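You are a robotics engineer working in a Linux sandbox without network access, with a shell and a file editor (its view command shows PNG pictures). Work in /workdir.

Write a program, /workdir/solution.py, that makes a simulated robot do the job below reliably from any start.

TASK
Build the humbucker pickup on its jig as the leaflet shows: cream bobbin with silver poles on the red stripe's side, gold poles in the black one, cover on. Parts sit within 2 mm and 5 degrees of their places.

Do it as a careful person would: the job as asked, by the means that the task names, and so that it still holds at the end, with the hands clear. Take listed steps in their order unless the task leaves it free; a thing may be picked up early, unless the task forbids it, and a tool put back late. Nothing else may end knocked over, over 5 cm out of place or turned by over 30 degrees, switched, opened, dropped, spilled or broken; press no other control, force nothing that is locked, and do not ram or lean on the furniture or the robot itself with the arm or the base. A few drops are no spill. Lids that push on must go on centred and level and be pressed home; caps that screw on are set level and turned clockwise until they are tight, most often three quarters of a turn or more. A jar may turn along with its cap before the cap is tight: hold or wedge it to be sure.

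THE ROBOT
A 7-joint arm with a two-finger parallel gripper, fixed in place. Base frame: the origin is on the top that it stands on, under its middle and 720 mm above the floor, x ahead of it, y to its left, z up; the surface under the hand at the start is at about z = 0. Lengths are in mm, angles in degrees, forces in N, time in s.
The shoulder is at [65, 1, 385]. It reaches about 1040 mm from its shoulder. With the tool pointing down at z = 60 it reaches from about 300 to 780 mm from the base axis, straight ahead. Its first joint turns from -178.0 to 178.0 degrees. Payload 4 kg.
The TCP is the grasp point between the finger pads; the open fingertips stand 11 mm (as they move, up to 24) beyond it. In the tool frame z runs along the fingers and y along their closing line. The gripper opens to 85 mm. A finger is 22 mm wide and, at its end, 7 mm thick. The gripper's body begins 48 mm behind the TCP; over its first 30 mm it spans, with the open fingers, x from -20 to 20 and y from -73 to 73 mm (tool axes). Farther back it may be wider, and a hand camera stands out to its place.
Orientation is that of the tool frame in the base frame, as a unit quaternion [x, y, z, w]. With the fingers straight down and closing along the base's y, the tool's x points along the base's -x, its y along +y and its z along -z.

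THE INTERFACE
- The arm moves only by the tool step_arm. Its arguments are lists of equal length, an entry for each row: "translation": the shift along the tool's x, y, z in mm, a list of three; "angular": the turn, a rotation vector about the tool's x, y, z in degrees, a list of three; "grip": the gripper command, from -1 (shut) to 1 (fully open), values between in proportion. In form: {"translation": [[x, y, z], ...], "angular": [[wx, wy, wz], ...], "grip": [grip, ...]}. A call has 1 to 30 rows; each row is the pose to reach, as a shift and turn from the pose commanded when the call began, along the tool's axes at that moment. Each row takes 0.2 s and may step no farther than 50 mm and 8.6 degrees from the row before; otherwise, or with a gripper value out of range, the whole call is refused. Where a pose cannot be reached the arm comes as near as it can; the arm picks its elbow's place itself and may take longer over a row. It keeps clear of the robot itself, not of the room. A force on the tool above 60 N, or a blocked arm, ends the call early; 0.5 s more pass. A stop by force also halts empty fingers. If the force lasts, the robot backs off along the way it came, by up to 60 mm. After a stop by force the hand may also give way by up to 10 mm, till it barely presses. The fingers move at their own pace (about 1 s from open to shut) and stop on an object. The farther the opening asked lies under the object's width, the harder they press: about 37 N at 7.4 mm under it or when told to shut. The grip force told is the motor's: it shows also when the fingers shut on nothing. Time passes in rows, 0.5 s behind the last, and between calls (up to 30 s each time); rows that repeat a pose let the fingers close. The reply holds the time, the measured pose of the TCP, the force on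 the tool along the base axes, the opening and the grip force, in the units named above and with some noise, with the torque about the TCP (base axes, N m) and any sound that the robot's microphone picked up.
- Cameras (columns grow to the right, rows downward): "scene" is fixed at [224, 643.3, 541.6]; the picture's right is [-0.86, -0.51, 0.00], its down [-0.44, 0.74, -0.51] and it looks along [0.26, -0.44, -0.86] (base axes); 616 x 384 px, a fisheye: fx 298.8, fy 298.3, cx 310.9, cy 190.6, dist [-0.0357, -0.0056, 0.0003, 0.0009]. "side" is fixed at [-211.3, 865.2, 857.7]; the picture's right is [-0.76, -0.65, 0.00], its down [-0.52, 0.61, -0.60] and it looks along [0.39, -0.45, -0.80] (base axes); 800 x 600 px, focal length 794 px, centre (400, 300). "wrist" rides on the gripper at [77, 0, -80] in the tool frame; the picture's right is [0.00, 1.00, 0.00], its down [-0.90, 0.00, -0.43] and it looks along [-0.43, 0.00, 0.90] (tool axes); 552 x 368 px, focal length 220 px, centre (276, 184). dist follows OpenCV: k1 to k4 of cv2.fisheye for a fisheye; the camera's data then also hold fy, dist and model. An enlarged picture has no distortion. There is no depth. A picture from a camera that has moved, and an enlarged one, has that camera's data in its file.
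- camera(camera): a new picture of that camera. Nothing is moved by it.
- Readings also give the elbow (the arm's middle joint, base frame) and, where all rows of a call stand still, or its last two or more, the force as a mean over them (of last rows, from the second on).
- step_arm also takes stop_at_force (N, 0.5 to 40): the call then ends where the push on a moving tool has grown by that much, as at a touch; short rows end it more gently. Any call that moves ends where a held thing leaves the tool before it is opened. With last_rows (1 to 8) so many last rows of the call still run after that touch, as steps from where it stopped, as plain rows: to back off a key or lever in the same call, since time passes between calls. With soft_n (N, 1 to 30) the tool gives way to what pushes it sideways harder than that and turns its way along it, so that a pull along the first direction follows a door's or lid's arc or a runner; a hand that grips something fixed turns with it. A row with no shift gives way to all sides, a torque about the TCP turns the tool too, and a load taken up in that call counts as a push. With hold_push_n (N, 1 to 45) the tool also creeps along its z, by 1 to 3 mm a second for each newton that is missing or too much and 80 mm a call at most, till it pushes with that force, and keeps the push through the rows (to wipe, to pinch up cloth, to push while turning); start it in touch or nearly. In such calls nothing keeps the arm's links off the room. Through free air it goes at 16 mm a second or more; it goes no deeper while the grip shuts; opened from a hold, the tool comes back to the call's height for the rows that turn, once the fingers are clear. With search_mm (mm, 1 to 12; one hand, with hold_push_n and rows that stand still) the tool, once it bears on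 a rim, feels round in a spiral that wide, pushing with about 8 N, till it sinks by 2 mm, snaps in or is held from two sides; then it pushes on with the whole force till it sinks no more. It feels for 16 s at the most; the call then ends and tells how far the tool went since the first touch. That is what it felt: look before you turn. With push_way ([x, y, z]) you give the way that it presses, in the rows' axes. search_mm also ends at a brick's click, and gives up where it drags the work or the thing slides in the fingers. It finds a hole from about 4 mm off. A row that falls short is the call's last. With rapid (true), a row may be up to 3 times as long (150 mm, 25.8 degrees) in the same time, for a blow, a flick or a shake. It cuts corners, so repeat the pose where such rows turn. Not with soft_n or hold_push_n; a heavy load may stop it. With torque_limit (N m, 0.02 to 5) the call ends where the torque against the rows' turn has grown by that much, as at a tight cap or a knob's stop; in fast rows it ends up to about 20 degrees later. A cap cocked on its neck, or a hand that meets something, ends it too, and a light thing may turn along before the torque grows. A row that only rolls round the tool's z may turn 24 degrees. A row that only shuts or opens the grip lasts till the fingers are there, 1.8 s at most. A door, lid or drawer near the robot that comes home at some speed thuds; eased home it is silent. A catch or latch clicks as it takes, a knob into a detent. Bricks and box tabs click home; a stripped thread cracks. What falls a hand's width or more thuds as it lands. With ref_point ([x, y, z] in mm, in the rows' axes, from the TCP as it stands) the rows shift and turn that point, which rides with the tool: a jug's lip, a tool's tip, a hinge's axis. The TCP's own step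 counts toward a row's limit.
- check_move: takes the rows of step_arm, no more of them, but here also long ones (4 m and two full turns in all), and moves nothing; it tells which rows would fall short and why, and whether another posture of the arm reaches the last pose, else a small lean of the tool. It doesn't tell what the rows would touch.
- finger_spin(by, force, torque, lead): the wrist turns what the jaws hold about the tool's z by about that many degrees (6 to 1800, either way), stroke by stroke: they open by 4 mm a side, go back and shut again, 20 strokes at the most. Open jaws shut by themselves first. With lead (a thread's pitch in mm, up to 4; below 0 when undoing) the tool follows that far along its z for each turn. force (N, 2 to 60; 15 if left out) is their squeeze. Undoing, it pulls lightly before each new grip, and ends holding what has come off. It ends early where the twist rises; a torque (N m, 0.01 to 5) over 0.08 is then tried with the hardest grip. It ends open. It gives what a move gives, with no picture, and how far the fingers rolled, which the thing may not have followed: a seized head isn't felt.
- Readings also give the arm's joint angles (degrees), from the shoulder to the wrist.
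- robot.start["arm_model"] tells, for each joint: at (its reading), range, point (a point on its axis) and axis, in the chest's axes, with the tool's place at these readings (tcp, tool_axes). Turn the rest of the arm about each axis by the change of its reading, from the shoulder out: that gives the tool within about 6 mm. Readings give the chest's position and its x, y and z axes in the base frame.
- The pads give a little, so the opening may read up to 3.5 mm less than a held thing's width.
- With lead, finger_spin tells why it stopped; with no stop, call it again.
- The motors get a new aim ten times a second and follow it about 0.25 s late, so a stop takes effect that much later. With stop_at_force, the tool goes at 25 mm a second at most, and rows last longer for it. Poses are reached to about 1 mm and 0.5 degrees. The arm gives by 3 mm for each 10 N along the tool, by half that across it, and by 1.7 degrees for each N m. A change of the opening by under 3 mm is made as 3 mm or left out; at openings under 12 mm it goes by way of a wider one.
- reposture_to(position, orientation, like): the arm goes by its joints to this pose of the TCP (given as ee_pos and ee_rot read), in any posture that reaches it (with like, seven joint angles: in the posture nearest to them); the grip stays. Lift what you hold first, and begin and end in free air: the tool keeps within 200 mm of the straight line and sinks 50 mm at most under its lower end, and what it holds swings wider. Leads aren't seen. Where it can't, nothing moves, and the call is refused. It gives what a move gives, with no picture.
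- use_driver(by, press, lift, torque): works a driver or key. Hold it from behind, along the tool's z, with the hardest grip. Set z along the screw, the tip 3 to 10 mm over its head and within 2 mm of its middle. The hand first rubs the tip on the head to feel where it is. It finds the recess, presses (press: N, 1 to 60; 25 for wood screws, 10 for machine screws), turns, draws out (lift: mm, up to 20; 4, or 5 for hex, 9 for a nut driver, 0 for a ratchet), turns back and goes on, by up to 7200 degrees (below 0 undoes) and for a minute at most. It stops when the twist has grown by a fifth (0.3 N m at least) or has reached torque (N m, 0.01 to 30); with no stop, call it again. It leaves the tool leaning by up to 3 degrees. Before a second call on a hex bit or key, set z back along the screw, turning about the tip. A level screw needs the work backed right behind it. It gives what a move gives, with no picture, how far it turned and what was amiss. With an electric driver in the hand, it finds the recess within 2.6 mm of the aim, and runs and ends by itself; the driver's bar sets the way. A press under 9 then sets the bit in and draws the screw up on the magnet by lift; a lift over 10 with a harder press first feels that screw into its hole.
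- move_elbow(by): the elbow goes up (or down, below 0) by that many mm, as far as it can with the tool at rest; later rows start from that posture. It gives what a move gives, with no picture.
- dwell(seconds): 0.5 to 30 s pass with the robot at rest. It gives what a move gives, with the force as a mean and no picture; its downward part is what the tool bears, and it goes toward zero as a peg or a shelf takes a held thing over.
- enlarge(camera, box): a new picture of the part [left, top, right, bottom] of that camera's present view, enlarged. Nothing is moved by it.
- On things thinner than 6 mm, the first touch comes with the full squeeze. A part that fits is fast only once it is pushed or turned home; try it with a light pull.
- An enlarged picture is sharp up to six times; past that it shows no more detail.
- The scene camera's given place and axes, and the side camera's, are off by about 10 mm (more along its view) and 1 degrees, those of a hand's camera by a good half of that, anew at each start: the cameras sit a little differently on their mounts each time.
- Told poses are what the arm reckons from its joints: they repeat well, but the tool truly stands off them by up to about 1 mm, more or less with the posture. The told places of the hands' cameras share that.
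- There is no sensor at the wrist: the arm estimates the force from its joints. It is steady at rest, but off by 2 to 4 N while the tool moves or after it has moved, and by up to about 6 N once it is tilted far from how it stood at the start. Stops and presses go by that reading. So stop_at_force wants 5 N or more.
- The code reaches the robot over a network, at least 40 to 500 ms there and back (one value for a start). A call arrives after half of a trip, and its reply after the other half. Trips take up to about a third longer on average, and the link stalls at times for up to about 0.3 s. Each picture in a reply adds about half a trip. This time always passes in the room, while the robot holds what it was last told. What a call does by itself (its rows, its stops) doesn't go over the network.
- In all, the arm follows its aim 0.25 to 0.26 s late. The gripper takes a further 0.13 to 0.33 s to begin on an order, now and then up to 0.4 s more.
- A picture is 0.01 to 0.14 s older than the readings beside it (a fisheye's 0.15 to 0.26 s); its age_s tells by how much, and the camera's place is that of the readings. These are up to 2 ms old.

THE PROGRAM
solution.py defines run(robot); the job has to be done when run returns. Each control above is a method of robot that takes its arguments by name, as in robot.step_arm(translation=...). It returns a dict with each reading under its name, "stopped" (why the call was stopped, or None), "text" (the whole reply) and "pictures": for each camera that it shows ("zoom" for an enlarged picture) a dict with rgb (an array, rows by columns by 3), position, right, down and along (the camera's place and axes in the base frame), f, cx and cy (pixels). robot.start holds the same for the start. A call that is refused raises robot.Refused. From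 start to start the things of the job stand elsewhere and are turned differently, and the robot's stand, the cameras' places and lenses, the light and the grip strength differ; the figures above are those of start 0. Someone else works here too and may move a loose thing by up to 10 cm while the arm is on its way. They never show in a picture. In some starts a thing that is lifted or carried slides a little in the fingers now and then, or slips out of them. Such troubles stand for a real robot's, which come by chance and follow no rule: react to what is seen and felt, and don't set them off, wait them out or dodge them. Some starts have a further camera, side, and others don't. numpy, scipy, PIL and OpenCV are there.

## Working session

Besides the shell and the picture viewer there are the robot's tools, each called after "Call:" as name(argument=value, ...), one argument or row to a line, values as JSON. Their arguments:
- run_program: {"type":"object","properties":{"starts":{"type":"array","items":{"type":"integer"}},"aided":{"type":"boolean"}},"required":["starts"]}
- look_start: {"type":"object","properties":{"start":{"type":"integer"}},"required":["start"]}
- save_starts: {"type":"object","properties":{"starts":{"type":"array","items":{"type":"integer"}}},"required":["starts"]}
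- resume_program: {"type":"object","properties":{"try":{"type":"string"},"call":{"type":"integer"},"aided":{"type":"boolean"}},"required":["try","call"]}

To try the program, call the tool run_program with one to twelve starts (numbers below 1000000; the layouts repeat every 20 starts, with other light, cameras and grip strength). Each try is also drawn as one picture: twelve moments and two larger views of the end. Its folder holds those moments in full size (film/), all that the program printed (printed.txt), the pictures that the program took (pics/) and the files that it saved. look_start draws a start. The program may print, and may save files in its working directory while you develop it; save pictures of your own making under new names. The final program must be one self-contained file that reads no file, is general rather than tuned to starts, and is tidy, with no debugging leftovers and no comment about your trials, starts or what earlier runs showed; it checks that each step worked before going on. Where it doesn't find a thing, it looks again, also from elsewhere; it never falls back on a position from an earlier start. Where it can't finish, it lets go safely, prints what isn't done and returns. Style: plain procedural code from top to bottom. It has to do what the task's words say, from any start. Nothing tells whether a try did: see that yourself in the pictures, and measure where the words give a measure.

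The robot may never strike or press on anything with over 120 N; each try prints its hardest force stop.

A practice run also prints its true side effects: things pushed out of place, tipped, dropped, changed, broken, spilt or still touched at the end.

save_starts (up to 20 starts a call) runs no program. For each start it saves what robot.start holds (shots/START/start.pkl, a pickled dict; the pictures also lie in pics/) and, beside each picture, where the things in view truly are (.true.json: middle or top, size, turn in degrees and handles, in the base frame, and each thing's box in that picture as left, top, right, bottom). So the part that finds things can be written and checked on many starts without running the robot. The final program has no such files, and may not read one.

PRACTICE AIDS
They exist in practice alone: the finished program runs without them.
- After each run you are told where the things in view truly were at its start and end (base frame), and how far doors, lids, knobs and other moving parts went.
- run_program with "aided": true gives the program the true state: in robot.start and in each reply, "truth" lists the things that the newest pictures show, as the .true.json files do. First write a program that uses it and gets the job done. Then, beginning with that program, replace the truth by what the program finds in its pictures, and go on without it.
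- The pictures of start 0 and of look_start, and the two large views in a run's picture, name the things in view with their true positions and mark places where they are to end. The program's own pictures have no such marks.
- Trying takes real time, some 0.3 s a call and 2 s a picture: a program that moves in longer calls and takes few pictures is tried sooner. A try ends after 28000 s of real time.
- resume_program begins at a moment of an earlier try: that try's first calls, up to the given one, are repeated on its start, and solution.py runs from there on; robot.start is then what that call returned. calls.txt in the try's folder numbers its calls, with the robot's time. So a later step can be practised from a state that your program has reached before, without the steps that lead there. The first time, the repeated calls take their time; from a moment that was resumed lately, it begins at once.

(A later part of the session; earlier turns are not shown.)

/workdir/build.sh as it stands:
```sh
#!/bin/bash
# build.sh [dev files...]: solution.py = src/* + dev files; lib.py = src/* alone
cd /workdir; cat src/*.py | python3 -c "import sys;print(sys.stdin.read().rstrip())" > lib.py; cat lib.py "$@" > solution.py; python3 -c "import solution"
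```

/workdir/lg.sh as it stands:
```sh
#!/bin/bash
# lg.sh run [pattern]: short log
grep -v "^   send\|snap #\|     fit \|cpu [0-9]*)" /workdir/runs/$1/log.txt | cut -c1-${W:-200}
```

```bash
cd /workdir && python3 t33.py 034 2>&1 | head -40; ./lg.sh 034_start715 | grep -n "lowered" | cut -c1-150; cat t20.py
```

```text
76
baseplate 5 first-try misses 0 of 5
   ok   old [0.15 0.27] [0.20 0.14]  new [0.15 0.27] [0.20 0.14]
bobbin 11 first-try misses 1 of 10
   ok   old [0.30 0.01] [0.28 0.22]  new [0.30 0.01] [0.28 0.22]
   miss 034_start809 1 old [ 0.70 -0.31] new [ 0.70 -0.31]
pole 43 first-try misses 2 of 40
   ok   old [-0.01  0.10] [0.27 0.24]  new [-0.01  0.10] [0.27 0.24]
   miss 034_start806 1 old [0.74 0.31] new [0.74 0.31]
   miss 034_start806 2 old [0.15 0.21] new [0.15 0.21]
   miss 034_start809 1 old [ 0.06 -0.72] new [ 0.06 -0.72]
cover 5 first-try misses 0 of 5
   ok   old [0.14 0.17] [0.40 0.28]  new [0.14 0.17] [0.40 0.28]

('pole',) old [-0.22  0.07  0.86  0.12] 7.2
('pole',) new [-0.22  0.07  0.86  0.12] 7.2
('baseplate', 'bobbin') old [ 0.05  0.09  0.77 -0.00] 0.1
('baseplate', 'bobbin') new [ 0.05  0.09  0.77 -0.00] 0.1
29:    lowered True  play -3.0 off [-0.23  0.43 -0.91]
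55:    lowered True  play -3.0 off [-0.23  0.09 -0.75]
83:    lowered True  play 5.0 off [-0.34  0.05  4.94]
111:    lowered True  play 4.0 off [-0.44  0.01  3.77]
129:    lowered True  play 4.0 off [-0.1  -0.14  4.03]
147:    lowered True  play 4.0 off [0.12 0.48 3.5 ]
197:    lowered True  play 4.0 off [ 0.21 -0.65  4.  ]
237:    lowered True  play 4.0 off [0.26 0.05 3.87]
255:    lowered True  play 4.0 off [-0.57 -0.26  4.44]
273:    lowered True  play 5.0 off [-0.07 -0.69  5.  ]
315:    lowered True  play 5.0 off [-0.36  0.19  5.44]
356:    lowered True  play -3.0 off [-0.05  0.59  0.29]
# end offsets against the jig alone, from the pictures of a clean run
import sys,glob,json,numpy as np,cv2
import lib as L
from PIL import Image
from types import SimpleNamespace as NS
from numpy.linalg import inv,norm
np.set_printoptions(precision=1,suppress=True,linewidth=200,floatmode='fixed')
_o=L.outline
L.outline=lambda s,e: L.arc(0,0,0,4.05,32) if s=='ring' else _o(s,e)
def view(f,mount=np.eye(4)):
    j=json.load(open(f[:-4]+'.json')); j=j.get('camera',j) if isinstance(j.get('camera'),dict) else j
    v=L.make_view(dict(j,rgb=np.array(Image.open(f).convert('RGB'))),mount,opening=85.0); v.tool=v.told@inv(L.NOMINAL_MOUNT); return v
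JIG={0:(180,470,-90),1:(389,290,45),2:(99,-424,135),3:(130,420,-90),4:(424,240,-135),5:(180,470,-90),6:(470,-180,180),7:(230,470,-90),8:(460,134,-135),9:(230,420,-90),10:(420,-180,180),11:(230,420,-90),12:(424,240,-135),13:(480,-70,0),14:(205,-389,135),15:(99,-424,135),16:(180,470,-90),17:(480,-70,0),18:(230,470,-90),19:(134,-389,135)}
for r in sorted(g for p in sys.argv[1:] for g in glob.glob(f'runs/{p}*')):
    fs=sorted(glob.glob(r+'/pics/*_zoom.png')); x,y,a=JIG[int(r.split('start')[1])%20]
    cell=NS(mount=np.eye(4),jig=L.shift(x,y)@L.turn(z=a))
    try: L.calibrate(cell,[view(f) for f in fs[:7]])
    except L.Trouble as e: print(r,'no calibration',e); continue
    vs=[view(f,cell.mount) for f in fs[-2:]]
    built=[NS(shape='cover',pose=cell.jig@L.shift(z=48.6)),NS(shape='plate',pose=cell.jig@L.shift(z=32.4))]
    jig,q=L.fit('jig',cell.jig,vs,(1,1,1.5,.7,.7,.5),(2,1.5,1,.7,.5),hidden=L.hidden_by(built))
    cov,qc=L.fit('cover',jig@L.shift(z=48.6),vs,(1.5,1.5,1,1,1,1),(2,1.5,1,.7,.5))
    o=L.to_vector(inv(jig)@cov)
    P=np.array([(inv(jig)@L.fit('ring',jig@L.shift(x+o[0]/2,y+o[1]/2,51.5),vs,(.7,.7,.4,0,0,0),(1.2,1,.7,.5,.4))[0])[:2,3]-(x,y) for y in(-11,11) for x in L.HOLES_X])
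    print(r[5:],f'q{q:.2f} {qc:.2f} cover',o[:2],f'{norm(o[:2]):.1f} yaw {o[5]:.1f} poles mean',P[:4].mean(0),P[4:].mean(0),f'worst {norm(P,axis=1).max():.1f}')
```

```bash
cd /workdir && ./build.sh && cp solution.py good_035.py && wc -l solution.py && (python3 -m pyflakes solution.py 2>&1 | head); grep -n "open(\|pickle\|truth\|import \|log(" solution.py | head -30; awk 'length>120' solution.py | wc -l; grep -n "#" solution.py | grep -v "# ------" ; python3 - <<'E'
import ast,re
s=open('/workdir/solution.py').read(); t=ast.parse(s)
names=[n.name for n in t.body if isinstance(n,(ast.FunctionDef,ast.ClassDef))]
for n in t.body:
    if isinstance(n,ast.Assign):
        for x in ast.walk(n.targets[0]):
            if isinstance(x,ast.Name): names.append(x.id)
print('unused:',[n for n in names if len(re.findall(r'\b'+n+r'\b',s))<2])
E
```

```text
1809 solution.py
python3.13: No module named pyflakes
7:from collections import Counter, namedtuple
8:from contextlib import suppress
9:from functools import lru_cache
10:from heapq import heapify, heappop, heappush
11:from itertools import product
12:from types import SimpleNamespace
14:import cv2
15:import numpy as np
16:from numpy.linalg import inv, norm
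17:from scipy.optimize import least_squares
18:from scipy.spatial.transform import Rotation
246:    logs = np.log(cv2.GaussianBlur(rgb, (0, 0), 0.8) + 25)
912:    paper = np.log(view.rgb[..., 2] + 25)
1027:        yellow = [np.log((colours[:, 1] + 8) / (colours[:, 2] + 8)) for colours in rgb]
0
22:# Length, width and height by shape; "edgewise" is a bobbin that has come to lie on its side.
32:# The leaflet's steps: name, shape, and the place of the top face in the jig's frame (stripe at -y).
113:# An outline has a row for each sample of an edge: its point and its direction.
1004:# A lying pole: its rim and streaks, and crosswise strokes past its ends that count against longer edges.
1560:# A shiny pole in the fingers is this much nearer to the camera's side than its outline looks.
1562:# Shutting fingers ride up over the thin baseplate unless their tips are sprung this far onto the floor.
1564:# Where to aim, attempt by attempt, from where the seat is seen: along and across the fingers' width.
unused: ['run']
```

Call:
run_program(
  starts=[820,821,822,824,825,827,828,830,833,834,837,839],
)

```text
start 820: the program ran to its end; ended at 580 s after 367 calls; force stops 0; side effects: none; picture: runs/035_start820/film.png
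truly, at the start (base frame, mm): brass baseplate middle [130.0, 305.0, 25.0], turned -90.0 degrees; wound cream bobbin middle [195.0, 305.0, 16.0], turned -90.0 degrees; wound black bobbin middle [270.0, 266.0, 16.0], turned 102.0 degrees; silver pole piece middle [117.0, 699.0, 23.0], turned -90.0 degrees; silver pole piece middle [193.0, 579.0, 19.0], turned 45.0 degrees; silver pole piece middle [100.0, 534.0, 19.0], turned 59.0 degrees; silver pole piece middle [85.0, 611.0, 10.0], turned 101.0 degrees; gold pole piece middle [194.0, 609.0, 19.0], turned 103.0 degrees; gold pole piece middle [220.0, 618.0, 19.0], turned 8.0 degrees; gold pole piece middle [73.0, 370.0, 10.0], turned -168.0 degrees; gold pole piece middle [78.0, 322.0, 10.0], turned 28.0 degrees; black pickup cover middle [241.0, 692.0, 17.0], turned -132.0 degrees; pickup leaflet middle [450.0, 399.0, 133.0], turned -80.0 degrees; blue flannel middle [330.0, 49.0, 17.0], its own corners [[300.0, 122.0, 1.0], [256.0, 22.0, 2.0], [353.0, -47.0, 7.0], [404.0, 129.0, 3.0]], 30% lying open
truly, at the end (base frame, mm): brass baseplate middle [180.0, 470.0, 36.0], turned -90.0 degrees; wound cream bobbin middle [169.0, 470.0, 39.0], turned -90.0 degrees; wound black bobbin middle [191.0, 470.0, 39.0], turned 90.0 degrees; silver pole piece middle [170.0, 461.0, 42.0], turned -105.0 degrees; silver pole piece middle [170.0, 480.0, 42.0], turned -15.0 degrees; silver pole piece middle [169.0, 499.0, 42.0], turned 147.0 degrees; silver pole piece middle [169.0, 442.0, 42.0], turned -163.0 degrees; gold pole piece middle [191.0, 442.0, 42.0], turned 21.0 degrees; gold pole piece middle [191.0, 461.0, 42.0], turned 20.0 degrees; gold pole piece middle [191.0, 480.0, 42.0], turned 111.0 degrees; gold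 pole piece middle [191.0, 499.0, 42.0], turned 114.0 degrees; black pickup cover middle [180.0, 469.0, 41.0], turned -90.0 degrees; pickup jig middle [180.0, 470.0, 24.0], turned -90.0 degrees; pickup parts board middle [190.0, 470.0, 9.0], turned -90.0 degrees; pickup leaflet middle [450.0, 399.0, 133.0], turned -80.0 degrees; blue flannel middle [330.0, 49.0, 17.0], its own corners [[300.0, 122.0, 1.0], [256.0, 22.0, 2.0], [353.0, -47.0, 7.0], [404.0, 129.0, 3.0]], 30% lying open
Trying again: a move was stopped: stopped in row 12: the held thing left the tool; the commanded pose is now the measured one.
Trying again: a move was stopped: stopped in row 9: the held thing left the tool; the commanded pose is now the measured one.
The pickup is built.

start 821: the program ran to its end; ended at 555 s after 352 calls; force stops 0; side effects: none; picture: runs/035_start821/film.png
truly, at the start (base frame, mm): brass baseplate middle [541.0, 371.0, 25.0], turned 45.0 degrees; wound cream bobbin middle [562.0, 467.0, 16.0], turned 133.0 degrees; wound black bobbin middle [443.0, 433.0, 16.0], turned 166.0 degrees; silver pole piece middle [337.0, 8.0, 10.0], turned -150.0 degrees; silver pole piece middle [314.0, 78.0, 10.0], turned 106.0 degrees; silver pole piece middle [434.0, 233.0, 19.0], turned -113.0 degrees; silver pole piece middle [541.0, 255.0, 10.0], turned -24.0 degrees; gold pole piece middle [160.0, 189.0, 19.0], turned 27.0 degrees; gold pole piece middle [300.0, 230.0, 19.0], turned -81.0 degrees; gold pole piece middle [322.0, 134.0, 23.0], turned 45.0 degrees; gold pole piece middle [421.0, 198.0, 19.0], turned 179.0 degrees; black pickup cover middle [233.0, 279.0, 17.0], turned 65.0 degrees; pickup jig middle [389.0, 290.0, 24.0], turned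 45.0 degrees; pickup parts board middle [382.0, 297.0, 9.0], turned 45.0 degrees; pickup leaflet middle [171.0, 457.0, 133.0], turned 50.0 degrees
truly, at the end (base frame, mm): brass baseplate middle [389.0, 289.0, 36.0], turned 45.0 degrees; wound cream bobbin middle [396.0, 282.0, 39.0], turned -135.0 degrees; wound black bobbin middle [381.0, 297.0, 39.0], turned -135.0 degrees; silver pole piece middle [390.0, 275.0, 42.0], turned -103.0 degrees; silver pole piece middle [416.0, 302.0, 42.0], turned -160.0 degrees; silver pole piece middle [403.0, 288.0, 42.0], turned -86.0 degrees; silver pole piece middle [376.0, 261.0, 42.0], turned 94.0 degrees; gold pole piece middle [387.0, 304.0, 42.0], turned 6.0 degrees; gold pole piece middle [374.0, 290.0, 42.0], turned -97.0 degrees; gold pole piece middle [360.0, 277.0, 42.0], turned -16.0 degrees; gold pole piece middle [401.0, 317.0, 42.0], turned -169.0 degrees; black pickup cover middle [389.0, 290.0, 41.0], turned 45.0 degrees; pickup jig middle [389.0, 290.0, 24.0], turned 45.0 degrees; pickup parts board middle [382.0, 297.0, 9.0], turned 45.0 degrees; pickup leaflet middle [171.0, 457.0, 133.0], turned 50.0 degrees
The pickup is built.

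start 822: the program ran to its end; ended at 530 s after 366 calls; force stops 0; side effects: none; picture: runs/035_start822/film.png
truly, at the start (base frame, mm): brass baseplate middle [18.0, -272.0, 25.0], turned 135.0 degrees; wound cream bobbin middle [-28.0, -318.0, 16.0], turned 135.0 degrees; wound black bobbin middle [-126.0, -337.0, 16.0], turned 176.0 degrees; silver pole piece middle [353.0, -496.0, 10.0], turned -163.0 degrees; silver pole piece middle [162.0, -545.0, 19.0], turned 158.0 degrees; silver pole piece middle [250.0, -428.0, 10.0], turned 48.0 degrees; silver pole piece middle [136.0, -314.0, 10.0], turned 114.0 degrees; gold pole piece middle [187.0, -535.0, 19.0], turned -150.0 degrees; gold pole piece middle [308.0, -494.0, 10.0], turned -146.0 degrees; gold pole piece middle [255.0, -491.0, 23.0], turned 135.0 degrees; gold pole piece middle [209.0, -441.0, 19.0], turned -95.0 degrees; black pickup cover middle [218.0, -619.0, 17.0], turned -31.0 degrees
truly, at the end (base frame, mm): brass baseplate middle [99.0, -424.0, 36.0], turned 135.0 degrees; wound cream bobbin middle [106.0, -416.0, 39.0], turned 135.0 degrees; wound black bobbin middle [91.0, -431.0, 39.0], turned -45.0 degrees; silver pole piece middle [99.0, -409.0, 42.0], turned 171.0 degrees; silver pole piece middle [126.0, -436.0, 42.0], turned -117.0 degrees; silver pole piece middle [86.0, -395.0, 42.0], turned 29.0 degrees; silver pole piece middle [113.0, -422.0, 42.0], turned -147.0 degrees; gold pole piece middle [84.0, -425.0, 42.0], turned -151.0 degrees; gold pole piece middle [111.0, -451.0, 42.0], turned -66.0 degrees; gold pole piece middle [98.0, -438.0, 42.0], turned 120.0 degrees; gold pole piece middle [70.0, -411.0, 42.0], turned -86.0 degrees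; black pickup cover middle [98.0, -423.0, 41.0], turned -45.0 degrees; pickup jig middle [99.0, -424.0, 24.0], turned 135.0 degrees; pickup parts board middle [92.0, -431.0, 9.0], turned 135.0 degrees; pickup leaflet middle [-54.0, -637.0, 133.0], turned 137.0 degrees; blue flannel middle [-305.0, -233.0, 17.0], its own corners [[-232.0, -264.0, 1.0], [-272.0, -161.0, 2.0], [-389.0, -181.0, 7.0], [-300.0, -342.0, 3.0]], 30% lying open
Trying again: the cover is not seated.
The pickup is built.

start 824: the program ran to its end; ended at 526 s after 360 calls; force stops 0; side effects: none; picture: runs/035_start824/film.png
truly, at the start (base frame, mm): brass baseplate middle [272.0, 159.0, 25.0], turned -135.0 degrees; wound cream bobbin middle [359.0, 122.0, 16.0], turned -77.0 degrees; wound black bobbin middle [339.0, 16.0, 16.0], turned -20.0 degrees; silver pole piece middle [501.0, 469.0, 10.0], turned 49.0 degrees; silver pole piece middle [546.0, 392.0, 23.0], turned -135.0 degrees; silver pole piece middle [394.0, 346.0, 10.0], turned 66.0 degrees; silver pole piece middle [445.0, 396.0, 10.0], turned -126.0 degrees; gold pole piece middle [653.0, 354.0, 19.0], turned 8.0 degrees; gold pole piece middle [666.0, 375.0, 10.0], turned 31.0 degrees; gold pole piece middle [301.0, 236.0, 19.0], turned -142.0 degrees; gold pole piece middle [350.0, 308.0, 10.0], turned -114.0 degrees; black pickup cover middle [561.0, 301.0, 17.0], turned -3.0 degrees; pickup jig middle [424.0, 240.0, 24.0], turned -135.0 degrees; pickup parts board middle [431.0, 233.0, 9.0], turned -135.0 degrees; pickup leaflet middle [632.0, 89.0, 133.0], turned -132.0 degrees; blue flannel middle [233.0, -163.0, 17.0], its own corners [[264.0, -91.0, 1.0], [161.0, -131.0, 2.0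], [181.0, -248.0, 7.0], [342.0, -159.0, 3.0]], 30% lying open
truly, at the end (base frame, mm): brass baseplate middle [424.0, 240.0, 36.0], turned -135.0 degrees; wound cream bobbin middle [416.0, 248.0, 39.0], turned 45.0 degrees; wound black bobbin middle [431.0, 233.0, 39.0], turned 45.0 degrees; silver pole piece middle [422.0, 255.0, 42.0], turned 29.0 degrees; silver pole piece middle [409.0, 242.0, 42.0], turned -135.0 degrees; silver pole piece middle [396.0, 228.0, 42.0], turned 60.0 degrees; silver pole piece middle [436.0, 268.0, 42.0], turned -27.0 degrees; gold pole piece middle [438.0, 240.0, 42.0], turned -3.0 degrees; gold pole piece middle [424.0, 226.0, 42.0], turned 29.0 degrees; gold pole piece middle [411.0, 212.0, 42.0], turned -149.0 degrees; gold pole piece middle [452.0, 253.0, 42.0], turned -31.0 degrees; black pickup cover middle [424.0, 241.0, 41.0], turned 45.0 degrees; pickup jig middle [424.0, 240.0, 24.0], turned -135.0 degrees; pickup parts board middle [431.0, 233.0, 9.0], turned -135.0 degrees; pickup leaflet middle [632.0, 89.0, 133.0], turned -132.0 degrees; blue flannel middle [233.0, -163.0, 17.0], its own corners [[264.0, -91.0, 1.0], [161.0, -131.0, 2.0], [181.0, -248.0, 7.0], [342.0, -159.0, 3.0]], 30% lying open
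The pickup is built.

start 825: the program ran to its end; ended at 919 s after 499 calls; force stops 0; side effects: none; picture: runs/035_start825/film.png
truly, at the start (base frame, mm): brass baseplate middle [130.0, 305.0, 25.0], turned -90.0 degrees; wound cream bobbin middle [206.0, 245.0, 16.0], turned -98.0 degrees; wound black bobbin middle [303.0, 353.0, 11.0], turned -86.0 degrees; silver pole piece middle [22.0, 703.0, 10.0], turned -174.0 degrees; silver pole piece middle [241.0, 722.0, 19.0], turned -139.0 degrees; silver pole piece middle [186.0, 603.0, 19.0], turned -26.0 degrees; silver pole piece middle [114.0, 427.0, 19.0], turned -41.0 degrees; gold pole piece middle [199.0, 687.0, 19.0], turned 35.0 degrees; gold pole piece middle [64.0, 667.0, 5.0], turned 87.0 degrees; gold pole piece middle [65.0, 595.0, 5.0], turned 91.0 degrees; gold pole piece middle [94.0, 491.0, 19.0], turned 43.0 degrees; black pickup cover middle [271.0, 610.0, 17.0], turned -84.0 degrees; pickup leaflet middle [450.0, 491.0, 133.0], turned -92.0 degrees; pickup jig middle [180.0, 470.0, 24.0], turned -90.0 degrees; pickup parts board middle [190.0, 470.0, 9.0], turned -90.0 degrees
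truly, at the end (base frame, mm): brass baseplate middle [180.0, 470.0, 36.0], turned -90.0 degrees; wound cream bobbin middle [169.0, 470.0, 39.0], turned -90.0 degrees; wound black bobbin middle [191.0, 470.0, 39.0], turned -90.0 degrees; silver pole piece middle [169.0, 460.0, 42.0], turned 162.0 degrees; silver pole piece middle [169.0, 441.0, 42.0], turned -133.0 degrees; silver pole piece middle [168.0, 479.0, 42.0], turned -21.0 degrees; silver pole piece middle [169.0, 498.0, 42.0], turned -109.0 degrees; gold pole piece middle [191.0, 498.0, 42.0], turned -49.0 degrees; gold pole piece middle [190.0, 441.0, 42.0], turned 160.0 degrees; gold pole piece middle [190.0, 460.0, 42.0], turned -106.0 degrees; gold pole piece middle [191.0, 479.0, 42.0], turned 24.0 degrees; black pickup cover middle [179.0, 470.0, 41.0], turned -90.0 degrees; pickup jig middle [180.0, 470.0, 24.0], turned -90.0 degrees; pickup parts board middle [190.0, 470.0, 9.0], turned -90.0 degrees; pickup leaflet middle [450.0, 491.0, 133.0], turned -92.0 degrees
Trying again: a move was stopped: stopped in row 7: the held thing left the tool; the commanded pose is now the measured one.
The pickup is built.

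start 827: the program ran to its end; ended at 663 s after 431 calls; force stops 0; side effects: none; picture: runs/035_start827/film.png
truly, at the start (base frame, mm): brass baseplate middle [180.0, 305.0, 25.0], turned -90.0 degrees; wound cream bobbin middle [303.0, 212.0, 16.0], turned 165.0 degrees; wound black bobbin middle [336.0, 517.0, 16.0], turned 84.0 degrees; silver pole piece middle [118.0, 692.0, 5.0], turned 89.0 degrees; silver pole piece middle [238.0, 685.0, 19.0], turned -122.0 degrees; silver pole piece middle [107.0, 396.0, 10.0], turned -4.0 degrees; silver pole piece middle [158.0, 565.0, 19.0], turned -117.0 degrees; gold pole piece middle [251.0, 604.0, 19.0], turned -165.0 degrees; gold pole piece middle [246.0, 577.0, 19.0], turned -67.0 degrees; gold pole piece middle [129.0, 597.0, 10.0], turned -118.0 degrees; gold pole piece middle [92.0, 331.0, 10.0], turned 33.0 degrees; black pickup cover middle [295.0, 645.0, 17.0], turned -90.0 degrees; pickup jig middle [230.0, 470.0, 24.0], turned -90.0 degrees; pickup parts board middle [240.0, 470.0, 9.0], turned -90.0 degrees; pickup leaflet middle [507.0, 487.0, 133.0], turned -86.0 degrees
truly, at the end (base frame, mm): brass baseplate middle [230.0, 470.0, 36.0], turned -90.0 degrees; wound cream bobbin middle [220.0, 470.0, 39.0], turned -90.0 degrees; wound black bobbin middle [242.0, 470.0, 39.0], turned 90.0 degrees; silver pole piece middle [219.0, 460.0, 42.0], turned -135.0 degrees; silver pole piece middle [220.0, 498.0, 42.0], turned -37.0 degrees; silver pole piece middle [220.0, 441.0, 42.0], turned 15.0 degrees; silver pole piece middle [220.0, 479.0, 42.0], turned -110.0 degrees; gold pole piece middle [242.0, 460.0, 42.0], turned -165.0 degrees; gold pole piece middle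 [242.0, 441.0, 42.0], turned -75.0 degrees; gold pole piece middle [242.0, 479.0, 42.0], turned 164.0 degrees; gold pole piece middle [241.0, 498.0, 42.0], turned 130.0 degrees; black pickup cover middle [230.0, 470.0, 41.0], turned -90.0 degrees; pickup jig middle [230.0, 470.0, 24.0], turned -90.0 degrees; pickup parts board middle [240.0, 470.0, 9.0], turned -90.0 degrees; pickup leaflet middle [507.0, 487.0, 133.0], turned -86.0 degrees
Trying again: the silver pole is not in the fingers.
The pickup is built.

start 828: the program ran to its end; ended at 616 s after 388 calls; force stops 0; side effects: none; picture: runs/035_start828/film.png
truly, at the start (base frame, mm): brass baseplate middle [308.0, 53.0, 25.0], turned -135.0 degrees; wound cream bobbin middle [354.0, 7.0, 16.0], turned -135.0 degrees; wound black bobbin middle [424.0, -67.0, 14.0], turned -104.0 degrees; silver pole piece middle [540.0, 383.0, 10.0], turned 155.0 degrees; silver pole piece middle [681.0, 265.0, 19.0], turned 81.0 degrees; silver pole piece middle [477.0, 302.0, 10.0], turned 29.0 degrees; silver pole piece middle [276.0, 112.0, 10.0], turned 116.0 degrees; gold pole piece middle [537.0, 189.0, 19.0], turned -58.0 degrees; gold pole piece middle [600.0, 262.0, 19.0], turned -21.0 degrees; gold pole piece middle [412.0, 202.0, 19.0], turned -52.0 degrees; gold pole piece middle [448.0, 268.0, 10.0], turned -160.0 degrees; black pickup cover middle [643.0, 192.0, 17.0], turned 138.0 degrees; pickup leaflet middle [655.0, -55.0, 133.0], turned -134.0 degrees; pickup jig middle [460.0, 134.0, 24.0], turned -135.0 degrees; pickup parts board middle [467.0, 127.0, 9.0], turned -135.0 degrees
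truly, at the end (base frame, mm): brass baseplate middle [459.0, 135.0, 36.0], turned -135.0 degrees; wound cream bobbin middle [451.0, 142.0, 39.0], turned -135.0 degrees; wound black bobbin middle [467.0, 126.0, 39.0], turned -135.0 degrees; silver pole piece middle [431.0, 122.0, 42.0], turned -122.0 degrees; silver pole piece middle [445.0, 136.0, 42.0], turned 92.0 degrees; silver pole piece middle [472.0, 163.0, 42.0], turned 120.0 degrees; silver pole piece middle [458.0, 149.0, 42.0], turned 124.0 degrees; gold pole piece middle [460.0, 120.0, 42.0], turned -61.0 degrees; gold pole piece middle [447.0, 106.0, 42.0], turned -29.0 degrees; gold pole piece middle [474.0, 134.0, 42.0], turned -57.0 degrees; gold pole piece middle [487.0, 147.0, 42.0], turned -60.0 degrees; black pickup cover middle [460.0, 134.0, 41.0], turned -135.0 degrees; pickup jig middle [460.0, 135.0, 24.0], turned -135.0 degrees; pickup parts board middle [467.0, 127.0, 9.0], turned -135.0 degrees; pickup leaflet middle [655.0, -55.0, 133.0], turned -134.0 degrees; blue flannel middle [268.0, -269.0, 17.0], its own corners [[299.0, -197.0, 1.0], [197.0, -237.0, 2.0], [216.0, -354.0, 7.0], [377.0, -265.0, 3.0]], 30% lying open
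The pickup is built.

start 830: the program ran to its end; ended at 768 s after 511 calls; force stops 0; side effects: none; picture: runs/035_start830/film.png
truly, at the start (base frame, mm): brass baseplate middle [255.0, -130.0, 25.0], turned 180.0 degrees; wound cream bobbin middle [255.0, -195.0, 16.0], turned 180.0 degrees; wound black bobbin middle [255.0, -255.0, 16.0], turned 180.0 degrees; silver pole piece middle [654.0, -30.0, 10.0], turned -16.0 degrees; silver pole piece middle [689.0, -266.0, 10.0], turned 177.0 degrees; silver pole piece middle [477.0, -79.0, 10.0], turned -98.0 degrees; silver pole piece middle [559.0, -93.0, 19.0], turned -113.0 degrees; gold pole piece middle [649.0, -159.0, 23.0], turned 180.0 degrees; gold pole piece middle [602.0, -202.0, 19.0], turned 168.0 degrees; gold pole piece middle [380.0, -80.0, 10.0], turned -151.0 degrees; gold pole piece middle [341.0, -54.0, 10.0], turned 93.0 degrees; black pickup cover middle [618.0, -285.0, 17.0], turned 36.0 degrees; pickup jig middle [420.0, -180.0, 24.0], turned 180.0 degrees; pickup parts board middle [420.0, -190.0, 9.0], turned 180.0 degrees; pickup leaflet middle [380.0, -457.0, 133.0], turned -177.0 degrees
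truly, at the end (base frame, mm): brass baseplate middle [419.0, -180.0, 36.0], turned -180.0 degrees; wound cream bobbin middle [419.0, -170.0, 39.0], turned -180.0 degrees; wound black bobbin middle [419.0, -192.0, 39.0], turned -180.0 degrees; silver pole piece middle [448.0, -169.0, 42.0], turned 59.0 degrees; silver pole piece middle [428.0, -170.0, 42.0], turned 174.0 degrees; silver pole piece middle [409.0, -169.0, 42.0], turned -101.0 degrees; silver pole piece middle [390.0, -170.0, 42.0], turned -137.0 degrees; gold pole piece middle [391.0, -192.0, 42.0], turned -147.0 degrees; gold pole piece middle [429.0, -191.0, 42.0], turned 164.0 degrees; gold pole piece middle [448.0, -191.0, 42.0], turned -61.0 degrees; gold pole piece middle [410.0, -191.0, 42.0], turned 73.0 degrees; black pickup cover middle [420.0, -181.0, 41.0], turned 0.0 degrees; pickup jig middle [420.0, -180.0, 24.0], turned 180.0 degrees; pickup parts board middle [420.0, -190.0, 9.0], turned 180.0 degrees; pickup leaflet middle [380.0, -457.0, 133.0], turned -177.0 degrees; blue flannel middle [-1.0, -330.0, 17.0], its own corners [[72.0, -300.0, 1.0], [-28.0, -256.0, 2.0], [-97.0, -353.0, 7.0], [79.0, -404.0, 3.0]], 30% lying open
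Trying again: the gold pole is not seated.
Trying again: the gold pole is not in the fingers.
The pickup is built.

start 833: the program ran to its end; ended at 504 s after 355 calls; force stops 0; side effects: none; picture: runs/035_start833/film.png
truly, at the start (base frame, mm): brass baseplate middle [645.0, -120.0, 25.0], turned 0.0 degrees; wound cream bobbin middle [707.0, -3.0, 16.0], turned -31.0 degrees; wound black bobbin middle [601.0, 27.0, 16.0], turned -172.0 degrees; silver pole piece middle [257.0, -229.0, 10.0], turned 11.0 degrees; silver pole piece middle [274.0, -54.0, 19.0], turned 23.0 degrees; silver pole piece middle [323.0, -91.0, 23.0], turned 0.0 degrees; silver pole piece middle [631.0, -184.0, 10.0], turned -92.0 degrees; gold pole piece middle [251.0, -91.0, 23.0], turned 0.0 degrees; gold pole piece middle [224.0, 2.0, 19.0], turned -145.0 degrees; gold pole piece middle [392.0, -145.0, 19.0], turned -63.0 degrees; gold pole piece middle [473.0, -137.0, 19.0], turned 177.0 degrees; black pickup cover middle [305.0, -5.0, 17.0], turned 0.0 degrees; pickup jig middle [480.0, -70.0, 24.0], turned 0.0 degrees; pickup parts board middle [480.0, -60.0, 9.0], turned 0.0 degrees
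truly, at the end (base frame, mm): brass baseplate middle [480.0, -70.0, 36.0], turned 0.0 degrees; wound cream bobbin middle [480.0, -81.0, 39.0], turned 0.0 degrees; wound black bobbin middle [480.0, -59.0, 39.0], turned 180.0 degrees; silver pole piece middle [470.0, -81.0, 42.0], turned 50.0 degrees; silver pole piece middle [451.0, -81.0, 42.0], turned 69.0 degrees; silver pole piece middle [508.0, -81.0, 42.0], turned 90.0 degrees; silver pole piece middle [490.0, -81.0, 42.0], turned -95.0 degrees; gold pole piece middle [470.0, -60.0, 42.0], turned 15.0 degrees; gold pole piece middle [489.0, -59.0, 42.0], turned -174.0 degrees; gold pole piece middle [508.0, -59.0, 42.0], turned -42.0 degrees; gold pole piece middle [451.0, -59.0, 42.0], turned -72.0 degrees; black pickup cover middle [480.0, -71.0, 41.0], turned 0.0 degrees; pickup jig middle [480.0, -70.0, 24.0], turned 0.0 degrees; pickup parts board middle [480.0, -60.0, 9.0], turned 0.0 degrees; pickup leaflet middle [548.0, 168.0, 133.0], turned 0.0 degrees
The pickup is built.

start 834: the program ran to its end; ended at 626 s after 420 calls; force stops 0; side effects: none; picture: runs/035_start834/film.png
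truly, at the start (base frame, mm): brass baseplate middle [124.0, -237.0, 25.0], turned 135.0 degrees; wound cream bobbin middle [-8.0, -275.0, 16.0], turned -154.0 degrees; wound black bobbin middle [97.0, -400.0, 16.0], turned -44.0 degrees; silver pole piece middle [445.0, -488.0, 10.0], turned 10.0 degrees; silver pole piece middle [320.0, -544.0, 19.0], turned -78.0 degrees; silver pole piece middle [314.0, -420.0, 19.0], turned 99.0 degrees; silver pole piece middle [346.0, -385.0, 10.0], turned -130.0 degrees; gold pole piece middle [397.0, -445.0, 10.0], turned -78.0 degrees; gold pole piece middle [327.0, -603.0, 19.0], turned 69.0 degrees; gold pole piece middle [199.0, -241.0, 10.0], turned -10.0 degrees; gold pole piece middle [173.0, -198.0, 10.0], turned -115.0 degrees; black pickup cover middle [250.0, -537.0, 17.0], turned 39.0 degrees; pickup jig middle [205.0, -389.0, 24.0], turned 135.0 degrees; pickup parts board middle [198.0, -396.0, 9.0], turned 135.0 degrees; pickup leaflet middle [-57.0, -490.0, 133.0], turned 134.0 degrees
truly, at the end (base frame, mm): brass baseplate middle [205.0, -389.0, 36.0], turned 135.0 degrees; wound cream bobbin middle [212.0, -381.0, 39.0], turned -45.0 degrees; wound black bobbin middle [197.0, -396.0, 39.0], turned -44.0 degrees; silver pole piece middle [206.0, -374.0, 42.0], turned -57.0 degrees; silver pole piece middle [232.0, -401.0, 42.0], turned 8.0 degrees; silver pole piece middle [192.0, -360.0, 42.0], turned 179.0 degrees; silver pole piece middle [219.0, -387.0, 42.0], turned -153.0 degrees; gold pole piece middle [176.0, -376.0, 42.0], turned -3.0 degrees; gold pole piece middle [190.0, -389.0, 42.0], turned 62.0 degrees; gold pole piece middle [217.0, -416.0, 42.0], turned 86.0 degrees; gold pole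 piece middle [204.0, -403.0, 42.0], turned -125.0 degrees; black pickup cover middle [205.0, -389.0, 41.0], turned 135.0 degrees; pickup jig middle [205.0, -389.0, 24.0], turned 135.0 degrees; pickup parts board middle [198.0, -396.0, 9.0], turned 135.0 degrees; pickup leaflet middle [-57.0, -490.0, 133.0], turned 134.0 degrees; blue flannel middle [-199.0, -197.0, 17.0], its own corners [[-126.0, -228.0, 1.0], [-166.0, -126.0, 2.0], [-283.0, -145.0, 7.0], [-194.0, -306.0, 3.0]], 30% lying open
Trying again: a move was stopped: stopped in row 14: the held thing left the tool; the commanded pose is now the measured one.
The pickup is built.

start 837: the program ran to its end; ended at 513 s after 351 calls; force stops 0; side effects: none; picture: runs/035_start837/film.png
truly, at the start (base frame, mm): brass baseplate middle [645.0, -120.0, 25.0], turned 0.0 degrees; wound cream bobbin middle [627.0, -54.0, 16.0], turned -176.0 degrees; wound black bobbin middle [530.0, 36.0, 16.0], turned 82.0 degrees; silver pole piece middle [241.0, -232.0, 10.0], turned 113.0 degrees; silver pole piece middle [295.0, -30.0, 19.0], turned 28.0 degrees; silver pole piece middle [541.0, -141.0, 19.0], turned 174.0 degrees; silver pole piece middle [368.0, -179.0, 10.0], turned 155.0 degrees; gold pole piece middle [307.0, -57.0, 19.0], turned 134.0 degrees; gold pole piece middle [287.0, -133.0, 23.0], turned 0.0 degrees; gold pole piece middle [323.0, -133.0, 23.0], turned 0.0 degrees; gold pole piece middle [468.0, -173.0, 10.0], turned 79.0 degrees; black pickup cover middle [402.0, 33.0, 17.0], turned 2.0 degrees
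truly, at the end (base frame, mm): brass baseplate middle [480.0, -70.0, 36.0], turned 0.0 degrees; wound cream bobbin middle [479.0, -81.0, 39.0], turned -180.0 degrees; wound black bobbin middle [479.0, -60.0, 39.0], turned 0.0 degrees; silver pole piece middle [508.0, -81.0, 42.0], turned 170.0 degrees; silver pole piece middle [488.0, -81.0, 42.0], turned 17.0 degrees; silver pole piece middle [470.0, -81.0, 42.0], turned 161.0 degrees; silver pole piece middle [451.0, -82.0, 42.0], turned -110.0 degrees; gold pole piece middle [507.0, -59.0, 42.0], turned 108.0 degrees; gold pole piece middle [489.0, -60.0, 42.0], turned 15.0 degrees; gold pole piece middle [469.0, -60.0, 42.0], turned 15.0 degrees; gold pole piece middle [450.0, -60.0, 42.0], turned 162.0 degrees; black pickup cover middle [479.0, -70.0, 41.0], turned 0.0 degrees; pickup jig middle [480.0, -70.0, 24.0], turned 0.0 degrees; pickup parts board middle [480.0, -60.0, 9.0], turned 0.0 degrees; pickup leaflet middle [472.0, 203.0, 133.0], turned -3.0 degrees
The pickup is built.

start 839: the program ran to its end; ended at 794 s after 535 calls; force stops 0; side effects: none; picture: runs/035_start839/film.png
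truly, at the start (base frame, mm): brass baseplate middle [53.0, -237.0, 25.0], turned 135.0 degrees; wound cream bobbin middle [7.0, -283.0, 16.0], turned 135.0 degrees; wound black bobbin middle [-93.0, -322.0, 15.0], turned 163.0 degrees; silver pole piece middle [412.0, -440.0, 10.0], turned 151.0 degrees; silver pole piece middle [269.0, -531.0, 19.0], turned 111.0 degrees; silver pole piece middle [234.0, -336.0, 10.0], turned 9.0 degrees; silver pole piece middle [156.0, -267.0, 5.0], turned -41.0 degrees; gold pole piece middle [216.0, -540.0, 19.0], turned 70.0 degrees; gold pole piece middle [278.0, -607.0, 19.0], turned -94.0 degrees; gold pole piece middle [177.0, -238.0, 10.0], turned 96.0 degrees; gold pole piece middle [253.0, -366.0, 10.0], turned 93.0 degrees; black pickup cover middle [30.0, -439.0, 17.0], turned 160.0 degrees; pickup leaflet middle [-76.0, -562.0, 133.0], turned 133.0 degrees; pickup jig middle [134.0, -389.0, 24.0], turned 135.0 degrees; pickup parts board middle [127.0, -396.0, 9.0], turned 135.0 degrees
truly, at the end (base frame, mm): brass baseplate middle [134.0, -389.0, 36.0], turned 135.0 degrees; wound cream bobbin middle [142.0, -381.0, 39.0], turned 135.0 degrees; wound black bobbin middle [126.0, -396.0, 39.0], turned 135.0 degrees; silver pole piece middle [148.0, -388.0, 42.0], turned 120.0 degrees; silver pole piece middle [135.0, -374.0, 42.0], turned 88.0 degrees; silver pole piece middle [162.0, -401.0, 42.0], turned 148.0 degrees; silver pole piece middle [121.0, -361.0, 42.0], turned 90.0 degrees; gold pole piece middle [133.0, -403.0, 42.0], turned 61.0 degrees; gold pole piece middle [105.0, -376.0, 42.0], turned -90.0 degrees; gold pole piece middle [146.0, -417.0, 42.0], turned 178.0 degrees; gold pole piece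 middle [119.0, -390.0, 42.0], turned 82.0 degrees; black pickup cover middle [134.0, -389.0, 41.0], turned -45.0 degrees; pickup jig middle [134.0, -389.0, 24.0], turned 135.0 degrees; pickup parts board middle [127.0, -396.0, 9.0], turned 135.0 degrees; pickup leaflet middle [-76.0, -562.0, 133.0], turned 133.0 degrees; blue flannel middle [-269.0, -197.0, 17.0], its own corners [[-197.0, -228.0, 1.0], [-237.0, -126.0, 2.0], [-354.0, -145.0, 7.0], [-265.0, -306.0, 3.0]], 30% lying open
Trying again: the silver pole does not sit well in the fingers.
Trying again: the silver pole does not sit well in the fingers.
Trying again: the silver pole does not sit well in the fingers.
Trying again: the silver pole does not sit well in the fingers.
The pickup is built.
```

```bash
cd /workdir && cmp solution.py good_035.py && echo same && python3 t20.py 035; cat sheet.py; ls runs/035_start839 | head; tail -n 3 runs/035_start839/calls.txt | cut -c1-200
```

```text
same
035_start820 q0.95 0.79 cover [0.1 0.2] 0.2 yaw 0.0 poles mean [-0.7  0.6] [-0.5 -0.0] worst 1.0
035_start821 q0.93 0.72 cover [-0.5  0.1] 0.5 yaw -0.3 poles mean [-0.8 -0.2] [-0.9  0.1] worst 1.2
035_start822 q0.92 0.76 cover [1.8 0.1] 1.8 yaw 0.2 poles mean [ 1.4 -0.1] [1.2 0.0] worst 1.5
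035_start824 q0.94 0.68 cover [-0.5 -0.6] 0.8 yaw -0.0 poles mean [ 0.2 -0.4] [ 0.2 -0.7] worst 0.9
035_start825 q0.93 0.69 cover [-0.2 -1.0] 1.0 yaw 0.2 poles mean [ 0.5 -0.5] [ 0.3 -0.6] worst 1.0
035_start827 q0.94 0.76 cover [-0.4  0.4] 0.6 yaw 0.2 poles mean [0.1 0.8] [0.2 0.7] worst 1.2
035_start828 q0.93 0.70 cover [0.2 0.3] 0.3 yaw 0.3 poles mean [ 0.3 -0.1] [0.6 0.3] worst 0.8
035_start830 q0.95 0.76 cover [0.3 0.5] 0.6 yaw -0.3 poles mean [0.7 0.7] [0.5 0.5] worst 1.1
035_start833 q0.95 0.69 cover [ 0.2 -1.2] 1.2 yaw 0.1 poles mean [-0.2 -0.7] [-0.4 -0.7] worst 1.0
035_start834 q0.93 0.73 cover [-0.0  0.1] 0.1 yaw 0.0 poles mean [0.5 0.2] [ 0.6 -0.0] worst 0.7
035_start837 q0.95 0.77 cover [-0.7 -0.0] 0.7 yaw -0.4 poles mean [-0.9 -0.3] [-0.9 -0.4] worst 1.3
035_start839 q0.92 0.72 cover [ 0.7 -0.3] 0.8 yaw 0.0 poles mean [0.9 0.3] [0.5 0.1] worst 1.1
import sys, glob, os
from PIL import Image, ImageDraw
d, lo, hi, out = sys.argv[1], int(sys.argv[2]), int(sys.argv[3]), sys.argv[4]
cols = int(sys.argv[5]) if len(sys.argv) > 5 else 4
w = int(sys.argv[6]) if len(sys.argv) > 6 else 480
fs = [f for f in sorted(glob.glob(d + '/pics/*_zoom.png'), key=lambda f:int(os.path.basename(f).split('_')[0])) if lo <= int(os.path.basename(f).split('_')[0]) <= hi]
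h = w * 2 // 3
S = Image.new('RGB', (cols * w, (len(fs) + cols - 1) // cols * h))
for i, f in enumerate(fs):
    im = Image.open(f).convert('RGB').resize((w, h), Image.LANCZOS)
    ImageDraw.Draw(im).text((4, 4), os.path.basename(f), fill=(255, 0, 0))
    S.paste(im, (i % cols * w, i // cols * h))
S.save(out)
print(len(fs), S.size)
calls.txt
film
film.png
pics
printed.txt
solution.py
533 792.6 s step_arm
534 792.7 s enlarge
535 794.3 s step_arm
```

View /workdir/runs/035_start822/film.png

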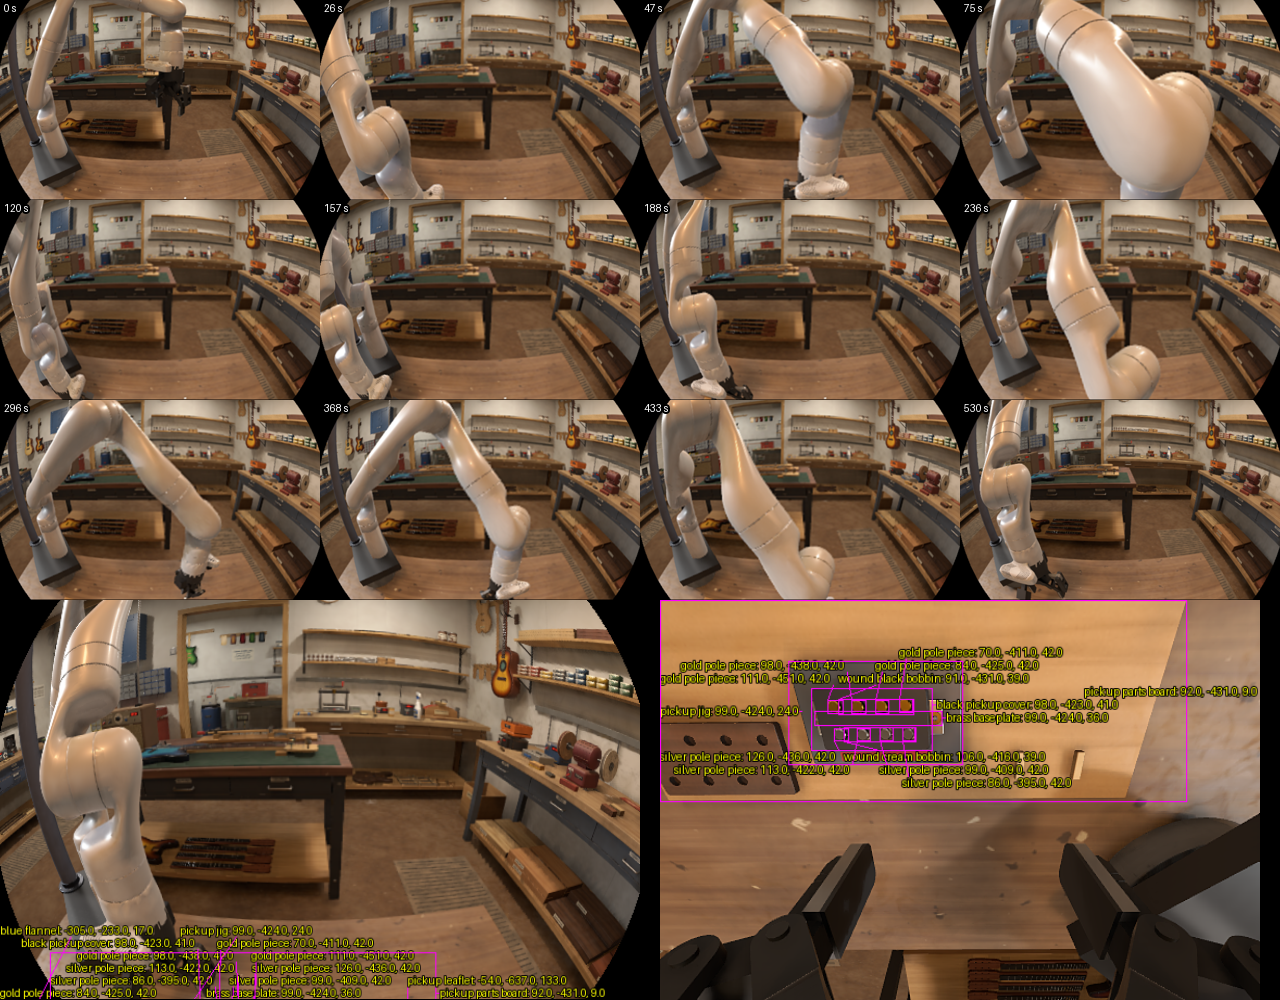

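```bash
cd /workdir; grep -ln "off_centre" *.py; tail -n 45 runs/035_start822/calls.txt | tr '\n' ';'; ls runs/035_start822/pics | grep zoom.png | tail -n 14 | tr '\n' ' '
```

```text
dev_job.py
t21.py
322 473.0 s step_arm;323 474.9 s step_arm;324 475.0 s enlarge;325 475.3 s enlarge;326 478.3 s step_arm;327 478.5 s check_move;328 482.1 s step_arm;329 482.1 s enlarge;330 482.3 s check_move;331 484.3 s step_arm;332 484.4 s enlarge;333 487.3 s step_arm;334 488.1 s check_move;335 492.7 s step_arm;336 492.8 s enlarge;337 493.8 s step_arm;338 497.0 s step_arm;339 499.0 s step_arm;340 499.9 s step_arm;341 501.3 s step_arm;342 501.4 s check_move;343 505.0 s step_arm;344 505.1 s enlarge;345 505.2 s enlarge;346 506.5 s step_arm;347 507.7 s step_arm;348 512.2 s step_arm;349 513.8 s step_arm;350 515.8 s step_arm;351 515.9 s enlarge;352 516.0 s enlarge;353 518.1 s step_arm;354 518.2 s check_move;355 521.8 s step_arm;356 521.9 s enlarge;357 522.1 s check_move;358 524.0 s step_arm;359 524.1 s enlarge;360 524.6 s check_move;361 525.8 s step_arm;362 525.9 s enlarge;363 526.1 s check_move;364 528.0 s step_arm;365 528.1 s enlarge;366 530.1 s step_arm;356_zoom.png 362_zoom.png 363_zoom.png 368_zoom.png 371_zoom.png 375_zoom.png 383_zoom.png 384_zoom.png 391_zoom.png 392_zoom.png 396_zoom.png 399_zoom.png 402_zoom.png 405_zoom.png 
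```

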